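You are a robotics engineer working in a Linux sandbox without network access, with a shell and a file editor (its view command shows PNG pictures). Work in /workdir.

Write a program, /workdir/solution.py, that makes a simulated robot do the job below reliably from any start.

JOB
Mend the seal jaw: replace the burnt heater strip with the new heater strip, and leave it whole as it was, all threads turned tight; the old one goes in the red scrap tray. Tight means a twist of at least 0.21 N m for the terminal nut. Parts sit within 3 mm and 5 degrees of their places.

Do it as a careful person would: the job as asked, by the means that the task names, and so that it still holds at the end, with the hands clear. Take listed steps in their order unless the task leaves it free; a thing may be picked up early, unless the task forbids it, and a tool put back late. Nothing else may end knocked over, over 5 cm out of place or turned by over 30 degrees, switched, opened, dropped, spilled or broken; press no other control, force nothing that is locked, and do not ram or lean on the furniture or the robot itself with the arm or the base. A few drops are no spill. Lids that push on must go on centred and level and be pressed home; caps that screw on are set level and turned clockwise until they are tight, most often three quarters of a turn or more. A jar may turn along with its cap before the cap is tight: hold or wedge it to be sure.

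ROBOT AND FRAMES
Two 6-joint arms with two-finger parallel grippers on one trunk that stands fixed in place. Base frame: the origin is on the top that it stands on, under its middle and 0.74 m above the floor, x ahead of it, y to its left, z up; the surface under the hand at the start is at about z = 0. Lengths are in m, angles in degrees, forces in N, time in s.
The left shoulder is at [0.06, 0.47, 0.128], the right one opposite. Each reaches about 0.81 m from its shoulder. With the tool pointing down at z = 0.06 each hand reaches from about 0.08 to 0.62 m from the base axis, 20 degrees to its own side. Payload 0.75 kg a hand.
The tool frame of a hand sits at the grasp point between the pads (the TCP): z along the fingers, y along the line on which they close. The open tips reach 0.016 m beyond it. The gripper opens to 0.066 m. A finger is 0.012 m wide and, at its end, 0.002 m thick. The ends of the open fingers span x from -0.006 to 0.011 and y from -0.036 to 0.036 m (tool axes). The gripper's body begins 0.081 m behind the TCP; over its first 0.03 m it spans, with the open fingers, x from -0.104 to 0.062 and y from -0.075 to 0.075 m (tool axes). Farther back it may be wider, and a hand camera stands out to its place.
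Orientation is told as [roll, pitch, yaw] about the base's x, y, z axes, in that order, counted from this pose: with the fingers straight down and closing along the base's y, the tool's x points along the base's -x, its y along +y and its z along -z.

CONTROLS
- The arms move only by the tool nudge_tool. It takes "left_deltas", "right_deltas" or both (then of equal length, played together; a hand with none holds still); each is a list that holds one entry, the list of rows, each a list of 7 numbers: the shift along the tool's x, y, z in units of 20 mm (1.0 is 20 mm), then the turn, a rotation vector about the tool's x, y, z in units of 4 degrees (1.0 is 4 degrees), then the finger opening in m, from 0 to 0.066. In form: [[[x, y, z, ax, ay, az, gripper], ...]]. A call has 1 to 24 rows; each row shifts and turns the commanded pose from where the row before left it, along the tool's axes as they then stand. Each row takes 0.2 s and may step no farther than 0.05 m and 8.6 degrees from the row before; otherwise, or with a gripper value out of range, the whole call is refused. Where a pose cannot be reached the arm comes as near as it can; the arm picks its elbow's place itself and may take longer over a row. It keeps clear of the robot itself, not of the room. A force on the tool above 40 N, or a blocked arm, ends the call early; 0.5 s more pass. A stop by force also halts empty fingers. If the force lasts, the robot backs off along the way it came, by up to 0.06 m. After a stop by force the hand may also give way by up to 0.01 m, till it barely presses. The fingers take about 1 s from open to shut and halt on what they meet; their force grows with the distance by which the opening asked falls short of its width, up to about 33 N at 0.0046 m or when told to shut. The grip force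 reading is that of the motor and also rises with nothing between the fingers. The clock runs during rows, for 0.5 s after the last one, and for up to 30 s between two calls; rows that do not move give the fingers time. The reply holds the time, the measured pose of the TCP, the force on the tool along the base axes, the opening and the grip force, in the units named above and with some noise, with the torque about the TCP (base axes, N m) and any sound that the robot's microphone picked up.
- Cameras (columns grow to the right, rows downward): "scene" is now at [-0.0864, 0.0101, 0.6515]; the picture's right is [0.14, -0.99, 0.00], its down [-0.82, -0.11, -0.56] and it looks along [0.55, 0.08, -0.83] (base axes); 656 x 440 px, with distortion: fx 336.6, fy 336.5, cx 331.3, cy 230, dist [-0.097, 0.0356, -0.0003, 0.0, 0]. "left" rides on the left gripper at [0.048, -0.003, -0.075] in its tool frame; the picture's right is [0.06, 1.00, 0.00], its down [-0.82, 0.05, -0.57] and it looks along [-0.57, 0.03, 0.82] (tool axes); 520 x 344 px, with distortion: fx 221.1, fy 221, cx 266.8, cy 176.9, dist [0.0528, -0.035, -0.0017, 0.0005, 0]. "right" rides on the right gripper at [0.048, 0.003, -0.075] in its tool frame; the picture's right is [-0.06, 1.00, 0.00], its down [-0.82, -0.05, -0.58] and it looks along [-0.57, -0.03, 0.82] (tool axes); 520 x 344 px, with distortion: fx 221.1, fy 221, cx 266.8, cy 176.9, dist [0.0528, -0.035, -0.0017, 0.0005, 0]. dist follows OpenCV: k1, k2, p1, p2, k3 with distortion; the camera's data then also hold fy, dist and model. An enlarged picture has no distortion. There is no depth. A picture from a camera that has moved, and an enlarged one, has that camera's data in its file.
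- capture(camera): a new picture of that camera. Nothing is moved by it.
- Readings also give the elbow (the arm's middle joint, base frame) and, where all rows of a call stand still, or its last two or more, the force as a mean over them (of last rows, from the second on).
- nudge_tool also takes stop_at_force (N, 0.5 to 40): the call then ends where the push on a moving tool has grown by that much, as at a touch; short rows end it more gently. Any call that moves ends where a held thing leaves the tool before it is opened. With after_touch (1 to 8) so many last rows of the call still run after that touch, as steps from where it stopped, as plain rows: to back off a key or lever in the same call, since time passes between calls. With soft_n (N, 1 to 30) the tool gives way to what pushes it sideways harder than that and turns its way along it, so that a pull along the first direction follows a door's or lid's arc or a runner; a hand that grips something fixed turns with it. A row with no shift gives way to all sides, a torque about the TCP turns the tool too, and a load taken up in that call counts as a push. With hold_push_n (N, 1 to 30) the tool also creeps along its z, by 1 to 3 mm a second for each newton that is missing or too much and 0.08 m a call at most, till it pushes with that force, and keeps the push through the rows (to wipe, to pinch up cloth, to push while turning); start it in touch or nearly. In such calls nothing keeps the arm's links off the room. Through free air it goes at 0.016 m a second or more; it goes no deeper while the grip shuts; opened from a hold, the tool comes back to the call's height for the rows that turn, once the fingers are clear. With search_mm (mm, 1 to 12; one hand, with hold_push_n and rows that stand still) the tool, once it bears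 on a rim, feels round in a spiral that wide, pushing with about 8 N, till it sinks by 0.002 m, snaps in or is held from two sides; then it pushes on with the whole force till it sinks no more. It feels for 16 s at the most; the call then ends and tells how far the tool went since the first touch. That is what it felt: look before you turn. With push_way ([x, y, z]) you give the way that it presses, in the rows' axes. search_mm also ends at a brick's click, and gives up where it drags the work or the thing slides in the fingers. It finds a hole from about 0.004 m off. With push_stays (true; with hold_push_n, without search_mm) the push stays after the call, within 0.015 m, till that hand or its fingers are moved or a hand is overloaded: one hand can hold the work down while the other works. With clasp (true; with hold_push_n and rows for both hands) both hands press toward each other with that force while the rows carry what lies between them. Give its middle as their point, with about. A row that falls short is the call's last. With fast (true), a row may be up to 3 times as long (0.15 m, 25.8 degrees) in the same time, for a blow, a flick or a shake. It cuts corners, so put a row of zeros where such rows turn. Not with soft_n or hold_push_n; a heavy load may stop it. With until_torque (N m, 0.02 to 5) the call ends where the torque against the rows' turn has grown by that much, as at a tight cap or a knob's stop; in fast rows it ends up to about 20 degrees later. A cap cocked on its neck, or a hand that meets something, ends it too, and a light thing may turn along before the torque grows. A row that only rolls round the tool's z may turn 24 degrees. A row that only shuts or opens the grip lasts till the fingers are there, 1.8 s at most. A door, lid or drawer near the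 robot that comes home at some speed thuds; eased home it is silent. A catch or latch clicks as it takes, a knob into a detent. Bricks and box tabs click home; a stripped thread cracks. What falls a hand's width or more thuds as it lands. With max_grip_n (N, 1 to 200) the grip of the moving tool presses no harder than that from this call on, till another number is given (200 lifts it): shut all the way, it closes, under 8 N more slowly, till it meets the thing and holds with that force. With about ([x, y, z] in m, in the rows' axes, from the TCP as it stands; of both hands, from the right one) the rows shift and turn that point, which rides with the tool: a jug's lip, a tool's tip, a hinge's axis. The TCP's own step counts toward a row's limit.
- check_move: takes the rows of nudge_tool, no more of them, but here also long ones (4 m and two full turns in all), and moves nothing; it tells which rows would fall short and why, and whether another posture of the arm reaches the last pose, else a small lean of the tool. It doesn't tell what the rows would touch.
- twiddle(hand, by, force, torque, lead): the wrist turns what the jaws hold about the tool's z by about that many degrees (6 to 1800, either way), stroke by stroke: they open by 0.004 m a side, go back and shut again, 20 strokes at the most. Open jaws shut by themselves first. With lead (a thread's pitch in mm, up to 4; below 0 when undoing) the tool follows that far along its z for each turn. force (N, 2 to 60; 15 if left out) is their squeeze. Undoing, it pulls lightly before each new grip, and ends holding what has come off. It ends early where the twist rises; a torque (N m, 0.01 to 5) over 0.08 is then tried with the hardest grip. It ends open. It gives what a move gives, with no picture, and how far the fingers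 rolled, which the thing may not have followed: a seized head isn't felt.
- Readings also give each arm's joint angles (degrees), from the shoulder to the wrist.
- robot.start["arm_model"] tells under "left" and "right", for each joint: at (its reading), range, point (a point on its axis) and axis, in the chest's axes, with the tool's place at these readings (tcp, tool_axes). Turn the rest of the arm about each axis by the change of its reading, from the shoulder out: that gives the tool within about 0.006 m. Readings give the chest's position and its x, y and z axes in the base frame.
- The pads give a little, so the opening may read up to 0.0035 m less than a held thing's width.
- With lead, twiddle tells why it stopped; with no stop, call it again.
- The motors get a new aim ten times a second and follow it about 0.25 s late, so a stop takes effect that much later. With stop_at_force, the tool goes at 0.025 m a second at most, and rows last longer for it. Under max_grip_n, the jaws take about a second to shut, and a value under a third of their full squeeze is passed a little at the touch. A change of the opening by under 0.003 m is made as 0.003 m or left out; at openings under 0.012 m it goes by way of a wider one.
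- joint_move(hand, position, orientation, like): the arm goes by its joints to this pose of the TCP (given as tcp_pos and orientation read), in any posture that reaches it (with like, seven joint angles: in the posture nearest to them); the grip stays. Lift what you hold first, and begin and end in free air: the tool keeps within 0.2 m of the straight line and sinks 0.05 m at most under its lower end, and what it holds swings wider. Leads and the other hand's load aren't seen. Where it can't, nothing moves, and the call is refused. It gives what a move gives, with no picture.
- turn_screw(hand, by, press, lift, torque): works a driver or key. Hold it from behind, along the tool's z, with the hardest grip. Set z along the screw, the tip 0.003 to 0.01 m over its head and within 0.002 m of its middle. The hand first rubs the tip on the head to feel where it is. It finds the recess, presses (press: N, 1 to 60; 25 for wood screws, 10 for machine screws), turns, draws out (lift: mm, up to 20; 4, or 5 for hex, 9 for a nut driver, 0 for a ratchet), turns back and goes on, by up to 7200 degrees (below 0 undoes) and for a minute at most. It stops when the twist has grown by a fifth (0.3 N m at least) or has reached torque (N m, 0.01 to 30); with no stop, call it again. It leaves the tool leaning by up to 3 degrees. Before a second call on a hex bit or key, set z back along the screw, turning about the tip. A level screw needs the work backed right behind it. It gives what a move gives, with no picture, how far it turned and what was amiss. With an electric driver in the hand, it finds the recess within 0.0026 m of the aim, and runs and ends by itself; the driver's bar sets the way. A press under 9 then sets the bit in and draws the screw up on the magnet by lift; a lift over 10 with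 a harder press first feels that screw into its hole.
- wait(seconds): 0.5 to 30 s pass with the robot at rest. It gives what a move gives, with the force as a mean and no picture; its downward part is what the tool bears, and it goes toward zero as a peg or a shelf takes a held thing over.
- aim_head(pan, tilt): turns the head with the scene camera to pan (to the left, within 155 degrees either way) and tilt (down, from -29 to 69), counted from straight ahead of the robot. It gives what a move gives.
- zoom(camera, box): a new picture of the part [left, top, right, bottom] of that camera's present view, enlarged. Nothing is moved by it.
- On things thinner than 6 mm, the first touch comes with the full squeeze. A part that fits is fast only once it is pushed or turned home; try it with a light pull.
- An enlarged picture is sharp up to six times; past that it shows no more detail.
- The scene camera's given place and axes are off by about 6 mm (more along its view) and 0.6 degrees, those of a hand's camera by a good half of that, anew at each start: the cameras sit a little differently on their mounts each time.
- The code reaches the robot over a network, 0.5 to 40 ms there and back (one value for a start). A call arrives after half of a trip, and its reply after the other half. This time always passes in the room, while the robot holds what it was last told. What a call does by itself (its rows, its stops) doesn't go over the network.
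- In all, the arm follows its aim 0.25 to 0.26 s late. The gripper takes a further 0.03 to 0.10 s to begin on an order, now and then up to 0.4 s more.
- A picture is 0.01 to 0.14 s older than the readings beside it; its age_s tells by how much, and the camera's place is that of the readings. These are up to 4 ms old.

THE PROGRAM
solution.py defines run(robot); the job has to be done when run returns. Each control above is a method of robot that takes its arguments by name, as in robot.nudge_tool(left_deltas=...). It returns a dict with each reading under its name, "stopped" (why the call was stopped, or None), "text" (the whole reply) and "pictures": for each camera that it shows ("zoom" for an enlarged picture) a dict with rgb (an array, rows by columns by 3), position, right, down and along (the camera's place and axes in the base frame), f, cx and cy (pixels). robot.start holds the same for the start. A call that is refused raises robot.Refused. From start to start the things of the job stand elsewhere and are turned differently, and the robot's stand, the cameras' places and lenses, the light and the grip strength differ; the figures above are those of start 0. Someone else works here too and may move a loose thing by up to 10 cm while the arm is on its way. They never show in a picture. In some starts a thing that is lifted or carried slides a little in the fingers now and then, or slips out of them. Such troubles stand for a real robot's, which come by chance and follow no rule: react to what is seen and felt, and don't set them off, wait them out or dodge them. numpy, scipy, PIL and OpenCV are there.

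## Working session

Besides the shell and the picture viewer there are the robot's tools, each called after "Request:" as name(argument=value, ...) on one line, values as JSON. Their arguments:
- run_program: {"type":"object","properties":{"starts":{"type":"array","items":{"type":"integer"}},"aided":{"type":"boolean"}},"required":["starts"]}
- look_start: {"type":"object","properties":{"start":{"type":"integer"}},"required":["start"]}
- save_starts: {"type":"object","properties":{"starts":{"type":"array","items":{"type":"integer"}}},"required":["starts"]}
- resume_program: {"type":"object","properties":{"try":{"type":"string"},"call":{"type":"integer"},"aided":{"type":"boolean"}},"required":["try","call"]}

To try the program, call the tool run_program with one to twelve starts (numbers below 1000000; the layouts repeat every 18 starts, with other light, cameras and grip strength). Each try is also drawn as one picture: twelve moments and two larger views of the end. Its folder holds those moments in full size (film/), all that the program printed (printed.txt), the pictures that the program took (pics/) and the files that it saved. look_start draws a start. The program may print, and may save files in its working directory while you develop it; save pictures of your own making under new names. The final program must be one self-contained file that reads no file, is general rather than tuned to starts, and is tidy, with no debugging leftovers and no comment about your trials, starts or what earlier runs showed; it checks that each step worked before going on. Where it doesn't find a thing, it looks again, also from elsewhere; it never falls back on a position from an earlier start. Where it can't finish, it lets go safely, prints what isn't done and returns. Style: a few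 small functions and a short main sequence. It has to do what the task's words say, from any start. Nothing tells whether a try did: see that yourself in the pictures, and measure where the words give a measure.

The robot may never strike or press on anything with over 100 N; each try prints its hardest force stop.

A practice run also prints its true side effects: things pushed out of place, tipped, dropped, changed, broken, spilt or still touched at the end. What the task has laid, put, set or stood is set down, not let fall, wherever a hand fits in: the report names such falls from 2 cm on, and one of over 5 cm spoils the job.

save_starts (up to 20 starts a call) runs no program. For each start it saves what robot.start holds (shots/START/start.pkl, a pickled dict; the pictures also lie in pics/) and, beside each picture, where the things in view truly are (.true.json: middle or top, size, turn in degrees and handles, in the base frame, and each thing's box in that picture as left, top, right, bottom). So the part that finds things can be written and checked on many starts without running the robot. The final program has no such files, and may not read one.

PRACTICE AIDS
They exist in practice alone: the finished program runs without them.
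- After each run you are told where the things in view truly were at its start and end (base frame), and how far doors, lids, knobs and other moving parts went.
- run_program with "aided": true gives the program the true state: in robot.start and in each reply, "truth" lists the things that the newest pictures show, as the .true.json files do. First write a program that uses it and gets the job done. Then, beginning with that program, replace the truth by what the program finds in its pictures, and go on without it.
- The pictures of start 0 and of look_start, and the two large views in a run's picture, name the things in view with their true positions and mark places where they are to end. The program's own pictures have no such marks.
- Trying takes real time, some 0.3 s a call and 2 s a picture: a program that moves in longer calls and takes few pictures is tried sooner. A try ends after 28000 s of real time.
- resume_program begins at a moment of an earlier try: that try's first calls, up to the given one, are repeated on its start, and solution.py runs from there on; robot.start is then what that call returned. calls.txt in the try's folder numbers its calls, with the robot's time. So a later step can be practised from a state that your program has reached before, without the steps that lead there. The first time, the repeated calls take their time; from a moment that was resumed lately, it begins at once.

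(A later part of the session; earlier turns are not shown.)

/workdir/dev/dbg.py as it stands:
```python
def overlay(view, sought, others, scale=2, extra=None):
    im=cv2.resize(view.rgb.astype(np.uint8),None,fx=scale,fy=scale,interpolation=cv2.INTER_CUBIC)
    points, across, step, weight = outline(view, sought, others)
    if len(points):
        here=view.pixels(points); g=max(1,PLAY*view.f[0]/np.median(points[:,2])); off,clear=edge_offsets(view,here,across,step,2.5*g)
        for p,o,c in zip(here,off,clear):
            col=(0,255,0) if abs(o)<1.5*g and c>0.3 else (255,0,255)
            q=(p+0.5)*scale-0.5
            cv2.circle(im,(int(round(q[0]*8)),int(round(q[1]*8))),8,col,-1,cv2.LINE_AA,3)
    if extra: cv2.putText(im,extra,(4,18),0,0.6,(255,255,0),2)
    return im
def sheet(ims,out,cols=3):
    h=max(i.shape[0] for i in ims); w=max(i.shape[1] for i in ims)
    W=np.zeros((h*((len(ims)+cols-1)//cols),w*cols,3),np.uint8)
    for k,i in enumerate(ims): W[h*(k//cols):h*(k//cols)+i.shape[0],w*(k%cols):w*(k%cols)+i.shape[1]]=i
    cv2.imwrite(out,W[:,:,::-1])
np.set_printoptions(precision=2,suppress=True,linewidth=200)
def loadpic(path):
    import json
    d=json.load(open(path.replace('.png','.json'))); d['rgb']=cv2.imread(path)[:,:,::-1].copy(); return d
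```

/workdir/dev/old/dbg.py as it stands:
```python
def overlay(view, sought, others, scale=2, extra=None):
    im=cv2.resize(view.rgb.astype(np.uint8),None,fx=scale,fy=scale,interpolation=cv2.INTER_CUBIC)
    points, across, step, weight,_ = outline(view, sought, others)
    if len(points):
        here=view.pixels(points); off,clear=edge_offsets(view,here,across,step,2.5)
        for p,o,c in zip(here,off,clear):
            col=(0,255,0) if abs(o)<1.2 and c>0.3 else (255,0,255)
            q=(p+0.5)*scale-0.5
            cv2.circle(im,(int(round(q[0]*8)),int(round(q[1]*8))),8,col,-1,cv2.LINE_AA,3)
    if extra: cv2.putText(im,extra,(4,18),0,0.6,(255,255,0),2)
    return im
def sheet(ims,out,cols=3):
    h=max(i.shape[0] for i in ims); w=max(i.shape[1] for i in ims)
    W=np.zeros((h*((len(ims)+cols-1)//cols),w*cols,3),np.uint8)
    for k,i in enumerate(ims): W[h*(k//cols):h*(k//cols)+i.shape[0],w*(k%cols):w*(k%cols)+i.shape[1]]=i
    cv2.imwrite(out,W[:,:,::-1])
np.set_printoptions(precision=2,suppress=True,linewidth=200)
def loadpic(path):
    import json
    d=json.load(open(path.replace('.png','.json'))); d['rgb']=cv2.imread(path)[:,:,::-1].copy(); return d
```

View /workdir/pics/m.png

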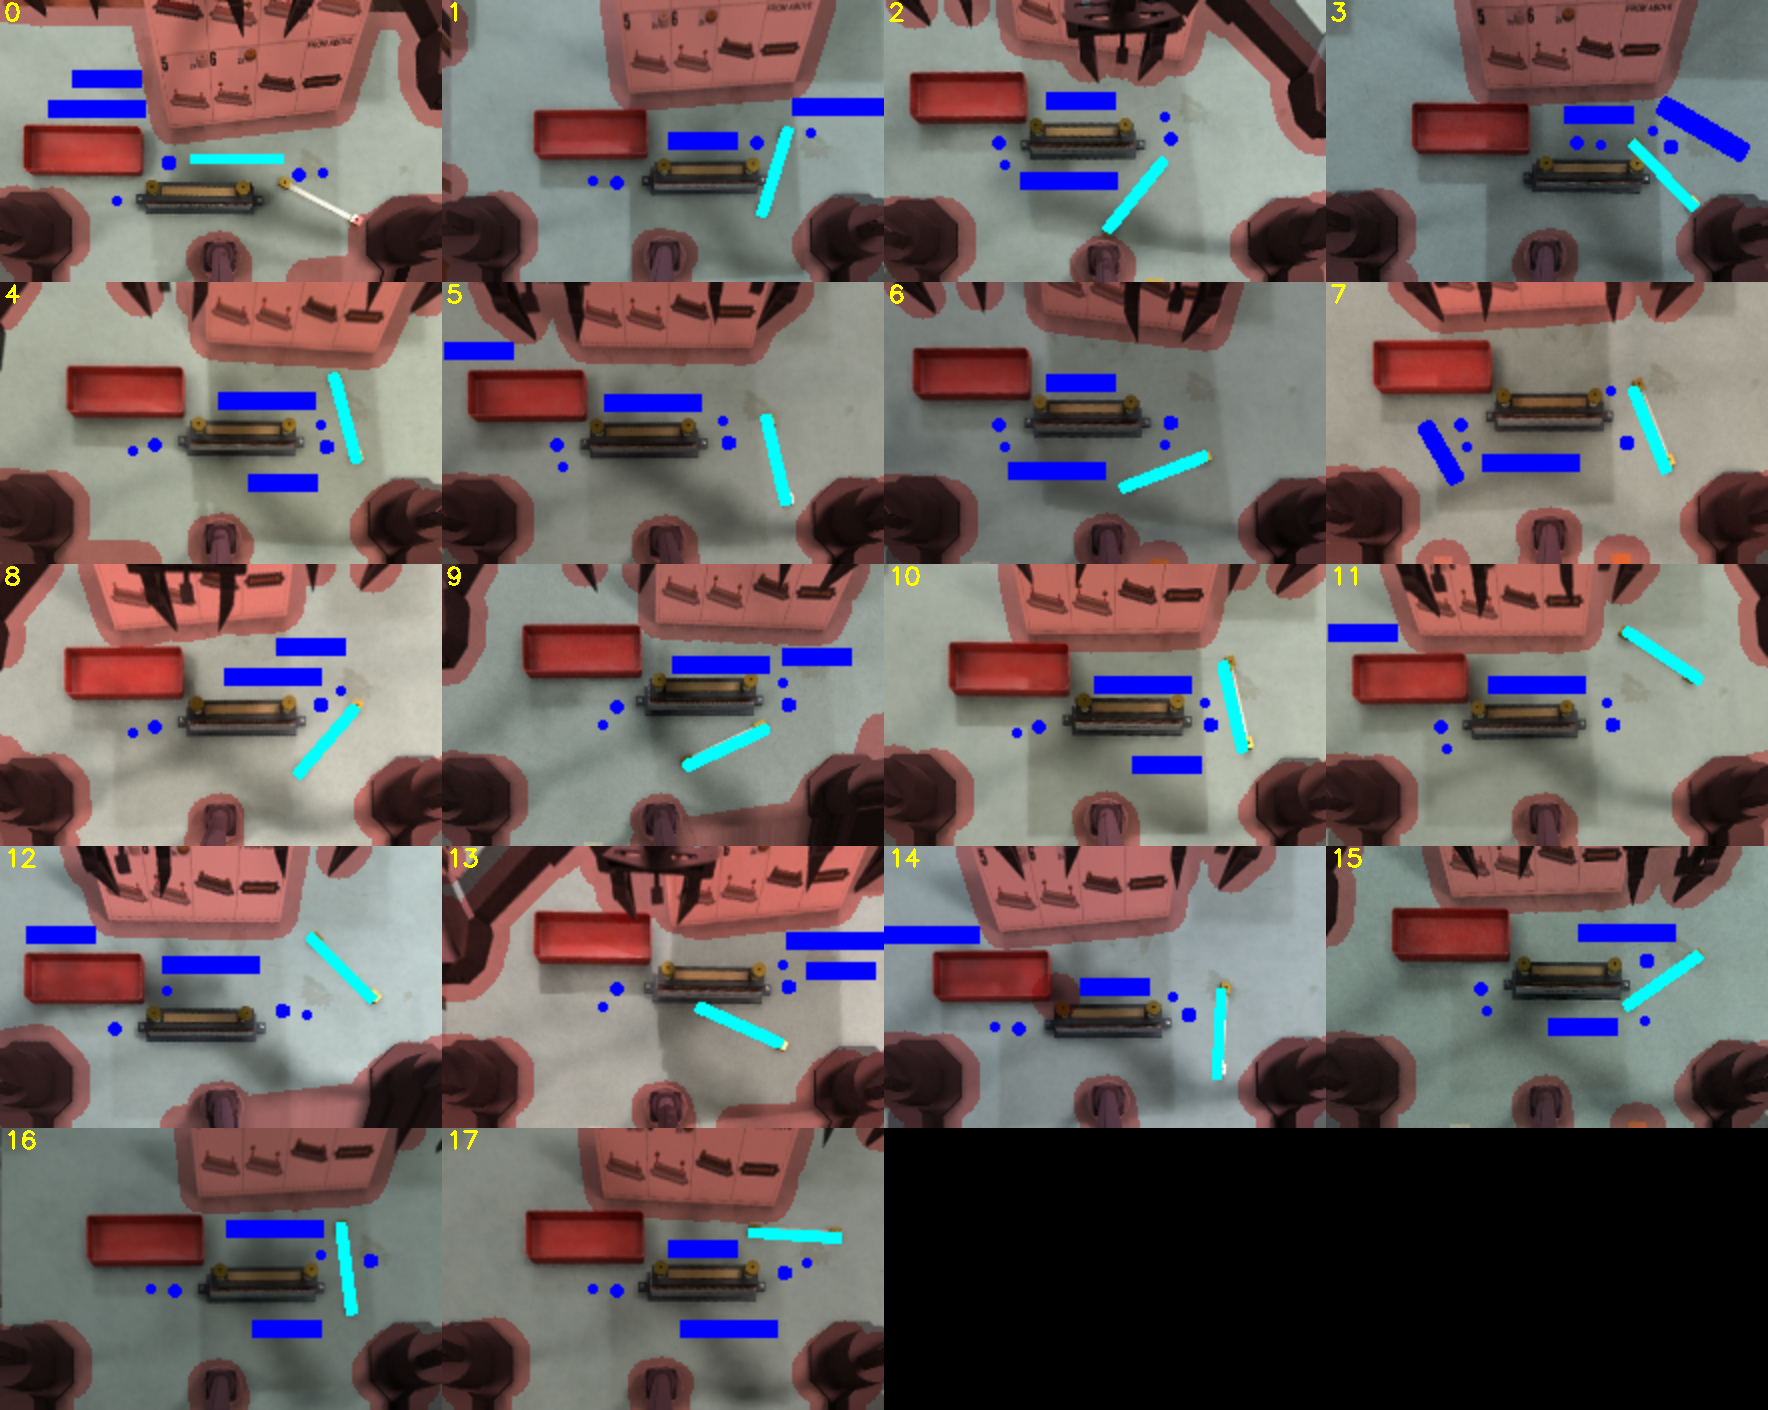

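```bash
cd /workdir; ls; ls dev; wc -l dev/{geo,shapes,parts,vision,arm,job,main,dbg,devlog}.py; cat build.sh
```

```text
build.sh
dev
montage.py
pics
runs
shots
solution.py
start0
arm.py
b1.py
b2.py
b3.py
b4.py
b5.py
b6.py
b7.py
b8.py
b9.py
ba.py
ba1.pkl
ba2.pkl
cheat.py
dbg.py
devlog.py
e10.py
e11.py
e12.py
e20.py
e21.py
e22.py
e23.py
e3.py
e4.py
e5.py
e6.py
e7.py
e8.py
e9.py
geo.py
items1.pkl
items2.pkl
job.py
main.py
obs4.pkl
off.py
old
parts.py
parts_rib.py
s1.py
s2.py
s3.py
s4.py
s5.py
s6.py
s7.py
s8.py
shapes.py
t20.py
t21.py
t22.py
t23.py
vision.py
   56 dev/geo.py
   44 dev/shapes.py
   25 dev/parts.py
  219 dev/vision.py
  216 dev/arm.py
  655 dev/job.py
   11 dev/main.py
   20 dev/dbg.py
   56 dev/devlog.py
 1302 total
#!/bin/bash
# usage: build.sh main.py  -> dev build with logging
cd /workdir/dev; cat geo.py shapes.py parts.py vision.py arm.py job.py dbg.py devlog.py "$@" > ../solution.py
```

```bash
cd /workdir; cat dev/job.py
```

```text
# ---------------------------------------------------------------- the things on the bench

STUD, TIP, CARRY = 100, 74, 88
PITCH, TURNS, STROKE, TIGHT = 1.0, 6, 165, 0.36
TABLE = ground(350, 550, 0, 5) + (300, 0, 0)


class Thing:
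    """A thing with its believed place, None while that is unknown; a part also has a seat and a way to be held."""

    def __init__(self, name, shape, width=0, hold=0, seat=(0, 0, 0), seated=True):
        self.name, self.shape, self.width, self.hold, self.seat = name, shape, width, hold, pose(seat)
        self.round, self.seated, self.place = seat[1] != 0, seated, None
        self.rim = 10 if shape is COVER else TIP - seat[2]
        self.undone, self.fast, self.taken = 0, False, False

    def turn(self, by):
        self.undone, self.place = self.undone + by, raised(self.place, by * PITCH / 360)


class Bench:
    def __init__(self, robot):
        self.robot, self.arms = robot, [Arm(robot, side) for side in ("left", "right")]
        self.jaw, self.tray = Thing("jaw", BASE), Thing("scrap tray", TRAY, seated=False)
        self.burnt = Thing("burnt strip", BURNT, 14, 16, (0, 0, 36))
        self.new = Thing("new strip", STRIP, 14, 16, (0, 0, 36), seated=False)
        self.stack = [Thing("cover", COVER, 19.4, 28, (0, 0, 36)), Thing("frame", FRAME, 44, 17, (0, 0, 46))]
        for name, shape, width, z in (("bush", BUSH, 17.6, 54), ("nut", NUT, 29.7, 66)):
            self.stack += [Thing(f"{end} {name}", shape, width, 18, (0, y, z)) for end, y in (("right", -STUD), ("left", STUD))]
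        self.things = [self.jaw, self.tray, self.burnt, self.new] + self.stack
        self.clutter, self.head = np.zeros(TABLE.shape[:2], np.uint8), pose()

    def shapes(self, *but):
        for arm in self.arms:
            if arm.load and not arm.load.seated:
                arm.load.place = arm.tool @ arm.held
        return [(t.shape, t.place) for t in self.things if t.place is not None and t not in but]

    def seat(self, part):
        return raised(self.jaw.place @ part.seat, part.undone * PITCH / 360)

    def on_jaw(self, place):
        return place is None or (abs((inv(self.jaw.place) @ place)[:3, 3]) < (32, 130, TIP + 3)).all()


# ---------------------------------------------------------------- choosing grips and places

def hand_pose(at, yaw):
    return pose(at, (0, 0, yaw)) @ DOWN


def grips(arm, part):
    """Hand poses in the part's frame that close across its middle, the most upright first."""
    leans = [(0, a) for a in range(8 if part.round else 1)] + [(-a * arm.sign, 0) for a in (4, 8, 12, 16, 20, -6, -12)]
    return [pose((0, 0, part.hold - 16 + norm(lean) / 12), (*lean, 0)) @ hand_pose((0, 0, 16), -90 * arm.sign)
            for lean in leans]


def facing(arm, part, place):
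    """The same place of a symmetric part, counted so that the hand's camera is on the arm's own side."""
    yaw = yaw_of(place)
    wanted = 0 if part.round else (yaw - 30 * arm.sign + 90) % 180 - 90 + 30 * arm.sign
    return place @ pose(turn=(0, 0, wanted - yaw))


def wrists(arm, part, grip, place):
    """Where the wrist is while the part lies at that place, and while it is carried over it."""
    low = carry(facing(arm, part, place) @ grip, WRIST)
    return np.array([low, low + (0, 0, CARRY - place[2, 3])])


def choose_grip(bench, part, *places):
    """The arm and the most upright grip that serve all these places, with a margin if possible; or None."""
    ways = []
    for arm in bench.arms:
        for k, grip in enumerate(grips(arm, part)):
            room = min(arm.room(wrists(arm, part, grip, T)).min() for T in places)
            ways += [(k - min(room, 8) / 3 - room / 1000, arm, grip)] * int(room > 0)
    return min(ways, key=lambda way: way[0])[1:] if ways else None


def way_to(bench, part, place):
    way = choose_grip(bench, part, place)
    if not way:
        raise Trouble(f"the {part.name} or its goal is out of reach")
    return way


def stamp(image, shape, place, origin, margin=0):
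    """Marks a thing's footprint on a map of the table."""
    cells = (carry(place, edge_points(shape)) - origin)[:, 1::-1] / 5
    footprint = cv2.convexHull(cells.round().astype(np.int32))
    cv2.polylines(image, [footprint], True, 1, 1 + 2 * margin // 5)
    return cv2.fillConvexPoly(image, footprint, 1)


def free_spot(bench, part, *ways):
    """A free place on the table, near the part's seat, that these arms reach well with these grips."""
    taken, spots = bench.clutter | (TABLE[..., 0] < 70), []
    for thing in bench.things:
        if thing is bench.jaw or thing is not part and not bench.on_jaw(thing.place):
            stamp(taken, thing.shape, thing.place, TABLE[0, 0], 25 if thing.width else 35)
    wish = carry(bench.jaw.place, (0, 2 * part.seat[1, 3], 0))
    for yaw in (0,) if part.round else (0, -30, 30, -60, 60, 90):
        turn = pose(turn=(0, 0, yaw))
        free = cv2.dilate(taken, stamp(np.zeros((53, 53), np.uint8), part.shape, turn, (-130, -130, 0))) == 0
        room = np.min([arm.room(TABLE[:, :, None] + wrists(arm, part, grip, turn)).min(-1) for arm, grip in ways], axis=0)
        cost = np.where(free & (room > 12), norm(TABLE - wish, axis=-1) + abs(yaw) - 2.5 * np.minimum(room, 100), np.inf)
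        spots.append((cost.min(), pose(TABLE.reshape(-1, 3)[cost.argmin()]) @ turn))
    cost, spot = min(spots, key=lambda pair: pair[0])
    if np.isinf(cost):
        raise Trouble(f"there is no room to lay down the {part.name}")
    return spot


# ---------------------------------------------------------------- getting about

def safe_height(arm):
    """The height of the grasp point at which the fingers and what they hold pass over the jaw."""
    if not arm.load:
        return CARRY + 28
    return CARRY + arm.tool[2, 3] - carry(arm.tool @ arm.held, edge_points(arm.load.shape))[:, 2].min()


def travel(arm, goal):
    """Up to a safe height, over, and down to the goal."""
    start = arm.tool
    top = max(safe_height(arm), min(start[2, 3], goal[2, 3]))
    ways = [raised(T, top - T[2, 3]) for T in (start, goal) if T[2, 3] < top - 3]
    arm.move(*ways, goal)


def withdraw(arm):
    aside = hand_pose((250, 360 * arm.sign, 250), 0)
    if norm(gap(arm.tool, aside)) > 40:
        travel(arm, aside)


def hover(bench, arm, goal, opening):
    """Brings one open hand to the goal, with the other one out of its way."""
    withdraw(bench.arms[arm is bench.arms[0]])
    arm.grip = opening
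    travel(arm, goal)


# ---------------------------------------------------------------- looking with the head

def overview(bench, pan):
    """A picture of the head's camera, with both arms out of the way."""
    for arm in bench.arms:
        withdraw(arm)
    bench.robot.aim_head(pan=pan, tilt=58)
    view = View(bench.robot.capture(camera="scene")["pictures"]["scene"])
    view.told = view.told @ bench.head
    return view


def confirm(bench, view, sought, others, guess, depth):
    """Fits things near a guessed place to the head's picture, enlarged; returns the share found and their place."""
    sought = [(shape, guess @ T) for shape, T in sought]
    points = np.vstack([carry(T, edge_points(shape)) for shape, T in sought])
    if view.shows(points).mean() < 0.7 or len(outline(view, sought, others)[0]) < 0.5 * len(outline(view, sought, [])[0]):
        return 0, None
    at = view.pixels(points)
    margin = 22 + 0.25 * np.ptp(at, axis=0).max()
    frame = np.clip([at.min(0) - margin, at.max(0) + margin], 0, view.rgb.shape[1::-1]).astype(int).ravel().tolist()
    close = View(bench.robot.zoom(camera="scene", box=frame)["pictures"]["zoom"])
    ray = np.r_[unit(inv(guess)[:3, 3]), 0, 0, 0]
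    x, share, left = fit([close], sought, others, guess, spread(5, 5, 0.3, 0.5, 0.5, 2.5) + depth ** 2 * np.outer(ray, ray))
    DEBUG(None, "scene", [close], [sought, others], guess, x, share, left)
    return share, flat(view.told @ guess @ pose(x[:3], x[3:]))


def hunt(bench, view, sought, others, yaws, depth):
    """The place on the table at which the head's picture shows the sought things, or None."""
    best = SEEN, None
    for guess in scan(view, sought, others, inv(view.told) @ pose((280, 0, 0)), 480, yaws)[:6]:
        if best[0] < CLEAR:
            best = max(best, confirm(bench, view, sought, others, guess, depth), key=lambda pair: pair[0])
    return best[1]


def find_jaw(bench):
    """Finds the jaw, and from its apparent size how far off the head's camera is along its view."""
    parts = [t for t in bench.things if t.seated]
    for pan in (0, 30, -30):
        view = overview(bench, pan)
        place = hunt(bench, view, [(t.shape, t.seat) for t in parts], [], range(-90, 90, 5), 15)
        if place is not None:
            back = -place[2, 3] / view.told[2, 2]
            bench.head, bench.jaw.place = pose((0, 0, back)), shifted(place, back * view.told[:3, 2])
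            note("jaw", back, bench.jaw.place[:3, 3], yaw_of(place))
            for part in parts:
                part.place = bench.seat(part)
            return
    raise Trouble("the jaw is not to be seen")


def spot(bench, view, thing):
    """Looks for a loose thing where it was, then all over the table; tells whether it was found."""
    eye, sought = inv(view.told), [(thing.shape, pose())]
    others = [(shape, eye @ T) for shape, T in bench.shapes(thing)]
    if thing.place is not None and confirm(bench, view, sought, others, eye @ thing.place, 3)[0] > SEEN:
        return True
    place = hunt(bench, view, sought, others, (0,) if thing.round else range(-90, 90, 5), 3)
    note("spot", thing.name, None if place is None else (place[:3, 3], yaw_of(place)))
    if place is not None:
        thing.place = raised(place, -place[2, 3])
    return place is not None


def survey(bench):
    """Finds all loose things anew, turning the head where one is missing."""
    if bench.jaw.place is None:
        find_jaw(bench)
    missing = [t for t in bench.things if not t.seated]
    for pan in (0, 30, -30):
        view = overview(bench, pan)
        missing = [thing for thing in missing if not spot(bench, view, thing)]
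        if pan == 0:
            ahead = view
        if not missing:
            break
    map_clutter(bench, ahead)
    for thing in missing:
        if thing.place is None and not thing.taken:
            raise Trouble(f"the {thing.name} is not to be seen")


def map_clutter(bench, view):
    """Marks, with a margin, where the picture shows something else than the bare table or the known things."""
    eye = inv(view.told)
    points = carry(eye, TABLE)
    image = top_view(view, points, [(shape, eye @ T) for shape, T in bench.shapes()])
    image = np.nan_to_num(image - np.nanmedian(image, axis=(0, 1)))
    odd = (image[..., 0] < -0.8) | (norm(image[..., 1:], axis=-1) > 0.09)
    odd |= ~view.shows(points.reshape(-1, 3)).reshape(odd.shape)
    odd = cv2.erode(odd.astype(np.uint8), np.ones((5, 5)))
    bench.clutter = cv2.dilate(odd, cv2.getStructuringElement(cv2.MORPH_ELLIPSE, (23, 23)))


# ---------------------------------------------------------------- looking with a hand

def marks(thing, place):
    """The points of a thing that tell most about its place."""
    return carry(place, [(0, y, 8) for y in ((0,) if thing.round else (-90, 0, 90))])


def see_jaw(bench, arm, part, views=None):
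    """Corrects the arm's errors by a look at the jaw round the part's seat; an empty hand remembers them."""
    seat, fixed = bench.seat(part), [t for t in bench.things if t.seated]
    views = views or arm.pictures(*marks(part, seat))
    seen = arm.sight(views, [(t.shape, t.place) for t in fixed], bench.shapes(*fixed), seat[:3, 3]) is not None
    if seen and not arm.load:
        arm.lessons[part.seat[1, 3]] = arm.error, arm.doubt
    return seen


def see_loose(bench, arm, thing, slack):
    """Looks at a thing that lies within slack (mm) of its believed place, and corrects that place."""
    loose = spread(slack, slack, 0.3, 1.5, 1.5, 0.01 if thing.round else slack / 3)
    views = arm.pictures(*marks(thing, thing.place))
    motion = arm.sight(views, [(thing.shape, thing.place)], bench.shapes(thing), thing.place[:3, 3], loose,
                       SEEN if bench.on_jaw(thing.place) or thing is bench.tray else CLEAR)
    if motion is not None:
        thing.place = shifted(thing.place, gap(thing.place, motion @ thing.place) * (1, 1, 0, 0, 0, 1))
    return motion is not None


def see_held(bench, arm):
    """Corrects the held part's pose in the hand by a look at it."""
    part = arm.load
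    views, others = arm.pictures(*marks(part, arm.tool @ arm.held)), bench.shapes(part)
    snug = spread(0.2, 1, 1, *((0.5, 0.2, 0.01) if part.round else (1, 0.2, 0.4)))
    near, far = (arm.match(views, [(part.shape, part.place)], others, part.place, doubt)
                 for doubt in (snug, snug + spread(0, 4, 3, 5, 0, 0)))
    x, share, _ = far if far[1] > near[1] + 0.04 else near
    if share > SEEN:
        arm.held = arm.held @ pose(x[:3], x[3:])
    return share > SEEN


def see_seated(bench, arm, part):
    """Measures where on the jaw a part has come to lie."""
    views = arm.pictures(*marks(part, part.place))
    see_jaw(bench, arm, part, views)
    doubt = spread(1, 1.5, 0.3, 0.1, 0.1, 0.01 if part.round else 0.5)
    x, share, _ = arm.match(views, [(part.shape, part.place)], bench.shapes(part), part.place, doubt)
    part.place = part.place @ pose(x[:3], x[3:])
    return share > SEEN and norm(x) < 4


def search_jaw(bench, part):
    """Looks with a hand whether a lost part lies on the jaw: on its seat, or with one end or both hung up."""
    arm, grip = way_to(bench, part, bench.seat(part))
    seat = facing(arm, part, bench.seat(part))
    hover(bench, arm, raised(seat @ grip, TIP + 30 - seat[2, 3]), 66)
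    views = arm.pictures(*marks(part, raised(seat, part.rim / 2)))
    see_jaw(bench, arm, part, views)
    tilt, share = np.degrees(part.rim / (2 * STUD)), SEEN
    for up, end in [(0, 0), (1, 0)] + [(0.5, -1), (0.5, 1)] * (not part.round):
        rest = seat @ pose((0, 0, up * part.rim), (end * tilt, 0, 0))
        x, found, _ = arm.match(views, [(part.shape, rest)], bench.shapes(part), rest, spread(4, 3, 3, 2, 2, 2))
        if found > share:
            share, part.place = found + 0.03, rest @ pose(x[:3], x[3:])
    if part.place is None:
        raise Trouble(f"the {part.name} is lost")
    note("found on jaw", gap(seat, part.place))
    if norm(gap(seat, part.place)[:4]) < 2.5 and part.shape is not COVER:
        part.seated, part.place = True, seat


# ---------------------------------------------------------------- the nuts

def holds(arm):
    """Pulls lightly; tells whether the nut in the fingers is on its thread."""
    before = arm.tool
    if arm.move(raised(before, 11), free=False)[2] < 6:
        note("pull free", gap(before, arm.tool))
        return False
    note("pull", gap(before, arm.tool))
    arm.move(before, free=False)
    note("back", gap(before, arm.tool))
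    return True


def stroke(arm, nut, way, **options):
    """Grips the nut afresh and turns it one stroke (way 1 undoes); tells whether the stroke ran to its end."""
    back = rolled(raised(arm.sent, way * PITCH * STROKE / 360), -way * STROKE)
    if not arm.send([nut.width + 12] + back + [0], max_grip_n=200 if way > 0 else 18):
        raise Trouble(f"the hand cannot turn round the {nut.name}")
    start = arm.tool
    whole = arm.send(back[-3::-1], **options)
    nut.turn(gap(start, arm.tool)[5])
    arm.held[2, 3] = (inv(arm.tool) @ nut.place)[2, 3]
    note("stroke", round(nut.undone), round(arm.opening, 1), gap(nut.place, arm.tool)[:3], arm.reply[arm.side + "_wrist_torque"][2])
    return whole


def unscrew(arm, nut):
    """Turns the nut off its stud and keeps hold of it."""
    if arm.sign > 0:
        arm.send(rolled(arm.sent, STROKE))
    for _ in range(360 * (TURNS + 3) // STROKE):
        if not stroke(arm, nut, 1):
            break
        if nut.undone > 360 * (TURNS - 0.4) and not holds(arm):
            nut.undone, nut.seated = 360 * TURNS, False
            arm.move(raised(arm.tool, 10), free=False)
            if arm.sign > 0:
                arm.send(rolled(arm.sent, -STROKE))
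            return
    raise Trouble(f"the {nut.name} does not come off")


def twist(arm):
    """Turns the hand a little clockwise and returns the torque against that."""
    arm.send([arm.sent @ pose(turn=(0, 0, 4))] * 3)
    return arm.reply[arm.side + "_wrist_torque"][2]


def tighten(arm, nut, goal):
    """Turns the nut in small steps with the hardest grip; returns the greatest torque beyond the wrist's friction."""
    arm.send([nut.width + 12])
    arm.settle(goal)
    friction, most = max(twist(arm), 0.03), 0
    arm.send([0], max_grip_n=200)
    for _ in range(20):
        most = max(most, twist(arm) - friction)
        note("twist", friction, arm.reply[arm.side + "_wrist_torque"][2], arm.q[5], arm.opening)
        if most > TIGHT:
            break
    return most


def screw_on(arm, nut, goal):
    """Starts the held nut on its thread, runs it down and tightens it."""
    for _ in range(3):
        arm.settle(raised(goal, 7), 0.6)
        feel_down(arm, goal)
        arm.send(rolled(arm.sent, -STROKE))
        if holds(arm):
            break
        arm.send(rolled(arm.sent, STROKE))
    else:
        raise Trouble(f"the {nut.name} does not take its thread")
    nut.seated, nut.place = True, goal @ arm.held
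    nut.turn(-STROKE)
    for _ in range(360 * (TURNS + 2) // STROKE):
        if not stroke(arm, nut, -1, until_torque=0.15):
            goal = nut.place @ inv(arm.held)
            torque = tighten(arm, nut, goal)
            if torque > 0.8 * TIGHT:
                nut.fast = nut.undone < 300
                print(f"{nut.name}: {torque:.2f} N m")
                return
            arm.send([nut.width + 12])
            arm.settle(goal @ pose(turn=(0, 0, STROKE)))
    raise Trouble(f"the {nut.name} does not get tight")


# ---------------------------------------------------------------- taking and setting down

def approach(bench, arm, part, grip):
    """Brings the open fingers round the part, looking at it on the way down."""
    part.place = facing(arm, part, part.place)
    hover(bench, arm, raised(part.place @ grip, 45), min(part.width + 16, 66))
    for height, slack in ((16, 7), (0, 1)):
        if not (see_jaw(bench, arm, part) if part.seated else see_loose(bench, arm, part, slack)):
            arm.doubt = arm.doubt + DOUBT * (0.5 if part.seated else 0.1)
            part.place = part.place if part.seated else None
            raise Trouble(f"the {part.name} is not where it was")
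        arm.move(raised(part.place @ grip, height))
    arm.settle(part.place @ grip)
    if part.hold == 16:
        arm.move(raised(part.place @ grip, -4), free=False)
        arm.send([arm.aim(arm.q)] * 2)
        note("touch", gap(part.place @ grip, arm.tool))


def ends(arm):
    """The heights of the held part's two ends."""
    return carry(arm.tool @ arm.held, [(0, -STUD, 0), (0, STUD, 0)])[:, 2]


def draw_off(bench, arm):
    """Raises a long part along the studs in short steps, keeping it level and easing toward an end that drags."""
    held, hole = arm.held, pose((0, STUD * np.sign(-np.diff(ends(arm))[0]), 5))
    start, ease = flat(arm.tool @ held @ hole) @ inv(hole), 0
    for _ in range(14):
        pivot = turn_of(inv(held) @ arm.held)[0]
        goal = start @ pose((0, ease, min(ends(arm).max(), CARRY) + 8 - start[2, 3]), (-pivot, 0, 0))
        arm.move(goal @ inv(held), step=4, free=False)
        see_held(bench, arm)
        note("   draw", ends(arm), round(pivot, 1), ease, gap(goal @ inv(held), arm.tool))
        if ends(arm).min() > TIP + 1:
            return
        ease = np.clip(ease - 1.2 * np.clip(np.fix(np.diff(ends(arm))[0] / 4.5), -1, 1), -3, 3)


def lift(bench, arm):
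    """Lifts the gripped part to a safe height; lets go of it if it is stuck."""
    part = arm.load
    if not part.round and part.shape is not COVER and bench.on_jaw(arm.tool @ arm.held):
        draw_off(bench, arm)
    miss = arm.move(raised(arm.tool, max(min(safe_height(arm) - arm.tool[2, 3], 90), 1)), step=12, free=False)
    note("lift", miss, arm.opening)
    if miss[2] > 12 or ends(arm).min() < TIP - 4 * part.round:
        release(arm, None)
        raise Trouble(f"the {part.name} is stuck")


def take(bench, arm, part, grip):
    """Grips the part, frees it from the jaw if it is there, and lifts it."""
    approach(bench, arm, part, grip)
    arm.load, part.fast, part.taken = part, False, True
    arm.held = pose((inv(arm.tool) @ part.place @ grip)[:3, 3] * (1, 0, 1)) @ inv(grip)
    if part.seated and part.shape is NUT:
        unscrew(arm, part)
    else:
        part.seated = False
        t0 = arm.tool
        arm.send([0], max_grip_n=200)
        note("shut", part.name, arm.opening, arm.held[:3, 3], gap(t0, arm.tool)[:3])
    lift(bench, arm)


def fetch(bench, part, target):
    """Takes the part with an arm that can bring it to the target, handing it over on the table if need be."""
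    if part.place is None:
        search_jaw(bench, part)
    way = choose_grip(bench, part, part.place, target) or hand_over(bench, part, target)
    note("fetch", part.name, way[0].side, turn_of(way[1] @ DOWN))
    take(bench, way[0], part, way[1])
    return way[0]


def hand_over(bench, part, target):
    """Lays the part where an arm that reaches the target can take it; returns that arm and its grip."""
    first, second = way_to(bench, part, part.place), way_to(bench, part, target)
    place = free_spot(bench, part, first, second)
    take(bench, first[0], part, first[1])
    lay_down(bench, first[0], place)
    return second


def release(arm, place):
    """Opens the fingers and rises clear of the part."""
    part, arm.load = arm.load, None
    part.place = place
    arm.send([min(part.width + 16, 66)])
    arm.move(raised(arm.tool, 36))


def lay_down(bench, arm, place=None):
    """Sets the held part down at a place, or else on a free spot."""
    part = arm.load
    place = facing(arm, part, free_spot(bench, part, (arm, inv(arm.held))) if place is None else place)
    stamp(bench.clutter, part.shape, place, TABLE[0, 0], 25)
    travel(arm, raised(place @ inv(arm.held), 25))
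    see_held(bench, arm)
    miss = arm.move(raised(place @ inv(arm.held), -3), step=8, free=False)
    note("down", part.name, place[:3, 3], yaw_of(place), miss, arm.opening)
    if miss[2] < -8:
        raise Trouble(f"something lies where the {part.name} was to go")
    release(arm, place)
    if not see_loose(bench, arm, part, 2):
        raise Trouble(f"the {part.name} is not seen where it was laid")


def feel_down(arm, goal):
    """Lowers the held part to a hand pose; where it rests on a rim, pushes, then lets the robot feel for the hole."""
    if arm.move(raised(goal, -1.5), step=3, free=False)[2] < -3:
        note("   straight", gap(goal, arm.tool))
        arm.move(goal, free=False, push=3)
    note("   feel", gap(goal, arm.tool))
    if arm.tool[2, 3] - goal[2, 3] > 1.5:
        if arm.send([arm.sent], hold_push_n=6, search_mm=5):
            arm.regain()
        note("   search", gap(goal, arm.tool))
    return arm.tool[2, 3] - goal[2, 3] < 1.5


def line_up(bench, arm):
    """Brings the held part over its seat and looks at both; returns the seat as the hand faces it."""
    part = arm.load
    seat = facing(arm, part, bench.seat(part))
    arm.error, arm.doubt = arm.lessons.get(part.seat[1, 3], (arm.error, arm.doubt))
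    travel(arm, raised(seat @ inv(arm.held), CARRY - seat[2, 3]))
    if part.shape is NUT and arm.sign > 0:
        arm.send(rolled(arm.sent, STROKE))
        seat = seat @ pose(turn=(0, 0, STROKE))
    if not see_held(bench, arm):
        raise Trouble(f"the {part.name} is not seen in the fingers")
    if not see_jaw(bench, arm, part) and part.seat[1, 3] not in arm.lessons:
        raise Trouble("the jaw is not seen")
    note("held", arm.held[:3, 3], turn_of(arm.held @ DOWN))
    return seat


def lower(bench, arm, seat):
    """Lowers the held part past the rim and then home; tells whether it went there and stayed level."""
    part, goal = arm.load, seat @ inv(arm.held)
    arm.settle(raised(goal, part.rim + 4), 0.6)
    note("above", gap(raised(goal, part.rim + 4), arm.tool))
    for height in (part.rim - 5, 0):
        if not feel_down(arm, raised(goal, height)):
            return False
        if not part.round and see_held(bench, arm) and np.ptp(ends(arm)) > 6:
            note("   hung", ends(arm))
            return False
    return True


def fit_on(bench, arm):
    """Puts the held part on its seat and checks it there."""
    part, seat = arm.load, line_up(bench, arm)
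    if part.shape is NUT:
        screw_on(arm, part, seat @ inv(arm.held))
        return release(arm, part.place)
    for again in (True, True, False):
        if lower(bench, arm, seat):
            break
        lift(bench, arm)
        if not again:
            bench.stack[0].fast &= part.shape is not FRAME
            raise Trouble(f"the {part.name} does not go down on its seat")
        seat = line_up(bench, arm)
    release(arm, seat)
    part.seated = part.shape is not COVER
    if not (see_jaw(bench, arm, part) if part.seated else see_seated(bench, arm, part)):
        part.seated, part.place = False, None
        raise Trouble(f"the {part.name} is not seen on its seat")
    note("seated", gap(seat, part.place))
    part.seated, part.fast = True, (abs(gap(seat, part.place)[:2]) < (0.9, 1.2)).all()


# ---------------------------------------------------------------- the steps of the job

def prepare(bench):
    for arm in bench.arms:
        arm.regain()
        withdraw(arm)
        for lower in (0, 60, 50):
            arm.move(raised(arm.tool, -lower))
            if arm.calibrate():
                break


def bring_near(bench, part):
    if part.place is not None and not choose_grip(bench, part, part.place, bench.seat(part)):
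        hand_over(bench, part, bench.seat(part))


def take_off(bench, part):
    if bench.on_jaw(part.place):
        lay_down(bench, fetch(bench, part, bench.seat(part)))


def scrap(bench, part):
    bed = raised(bench.tray.place, 4)
    if part.place is None or (abs(carry(inv(bed) @ part.place, edge_points(part.shape))).max(0) > (51, 136, 14)).any():
        arm = fetch(bench, part, bed)
        travel(arm, raised(facing(arm, part, bed) @ inv(arm.held), 70))
        if not see_loose(bench, arm, bench.tray, 7):
            raise Trouble("the scrap tray is not where it was")
        lay_down(bench, arm, raised(bench.tray.place, 4))


def put_on(bench, part):
    if part.shape is FRAME and not bench.stack[0].fast and not bench.on_jaw(part.place):
        put_on(bench, bench.stack[0])
    for _ in range(3):
        if not part.fast:
            fit_on(bench, fetch(bench, part, bench.seat(part)))
    if part.shape is NUT and not part.fast:
        raise Trouble(f"the {part.name} binds before it is down")


def clear_hands(bench):
    """Lays down whatever is held, and takes the open hands out of the way."""
    for arm in bench.arms:
        if arm.load and arm.load.seated:
            release(arm, arm.load.place)
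        elif arm.load:
            lift(bench, arm)
            lay_down(bench, arm)
        if arm.grip < 1:
            arm.send([min(arm.opening + 16, 66)])
        withdraw(arm)


def persist(bench, step, *part):
    """Does a step; after a mishap it clears the hands, looks round and tries again."""
    for attempt in range(5):
        try:
            if attempt:
                clear_hands(bench)
                survey(bench)
            step(bench, *part)
            checkpoint(bench, step.__name__ + " " + "".join(p.name for p in part))
            return True
        except (Trouble, bench.robot.Refused) as trouble:
            note("TROUBLE", SPY.calls, trouble)
            print(f"Mishap: {trouble}.")
    return False


def steps(bench):
    """What is to be done, in order: words, step and the part it concerns."""
    return [("check the hands' cameras", prepare), ("find the things", survey),
            ("bring the new strip within reach", bring_near, bench.new),
            *[(f"take off the {bench.stack[k].name}", take_off, bench.stack[k]) for k in (5, 3, 4, 2, 1, 0)],
            ("put the burnt strip in the scrap tray", scrap, bench.burnt),
            *[(f"put on the {part.name}", put_on, part) for part in [bench.new] + bench.stack]]
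```

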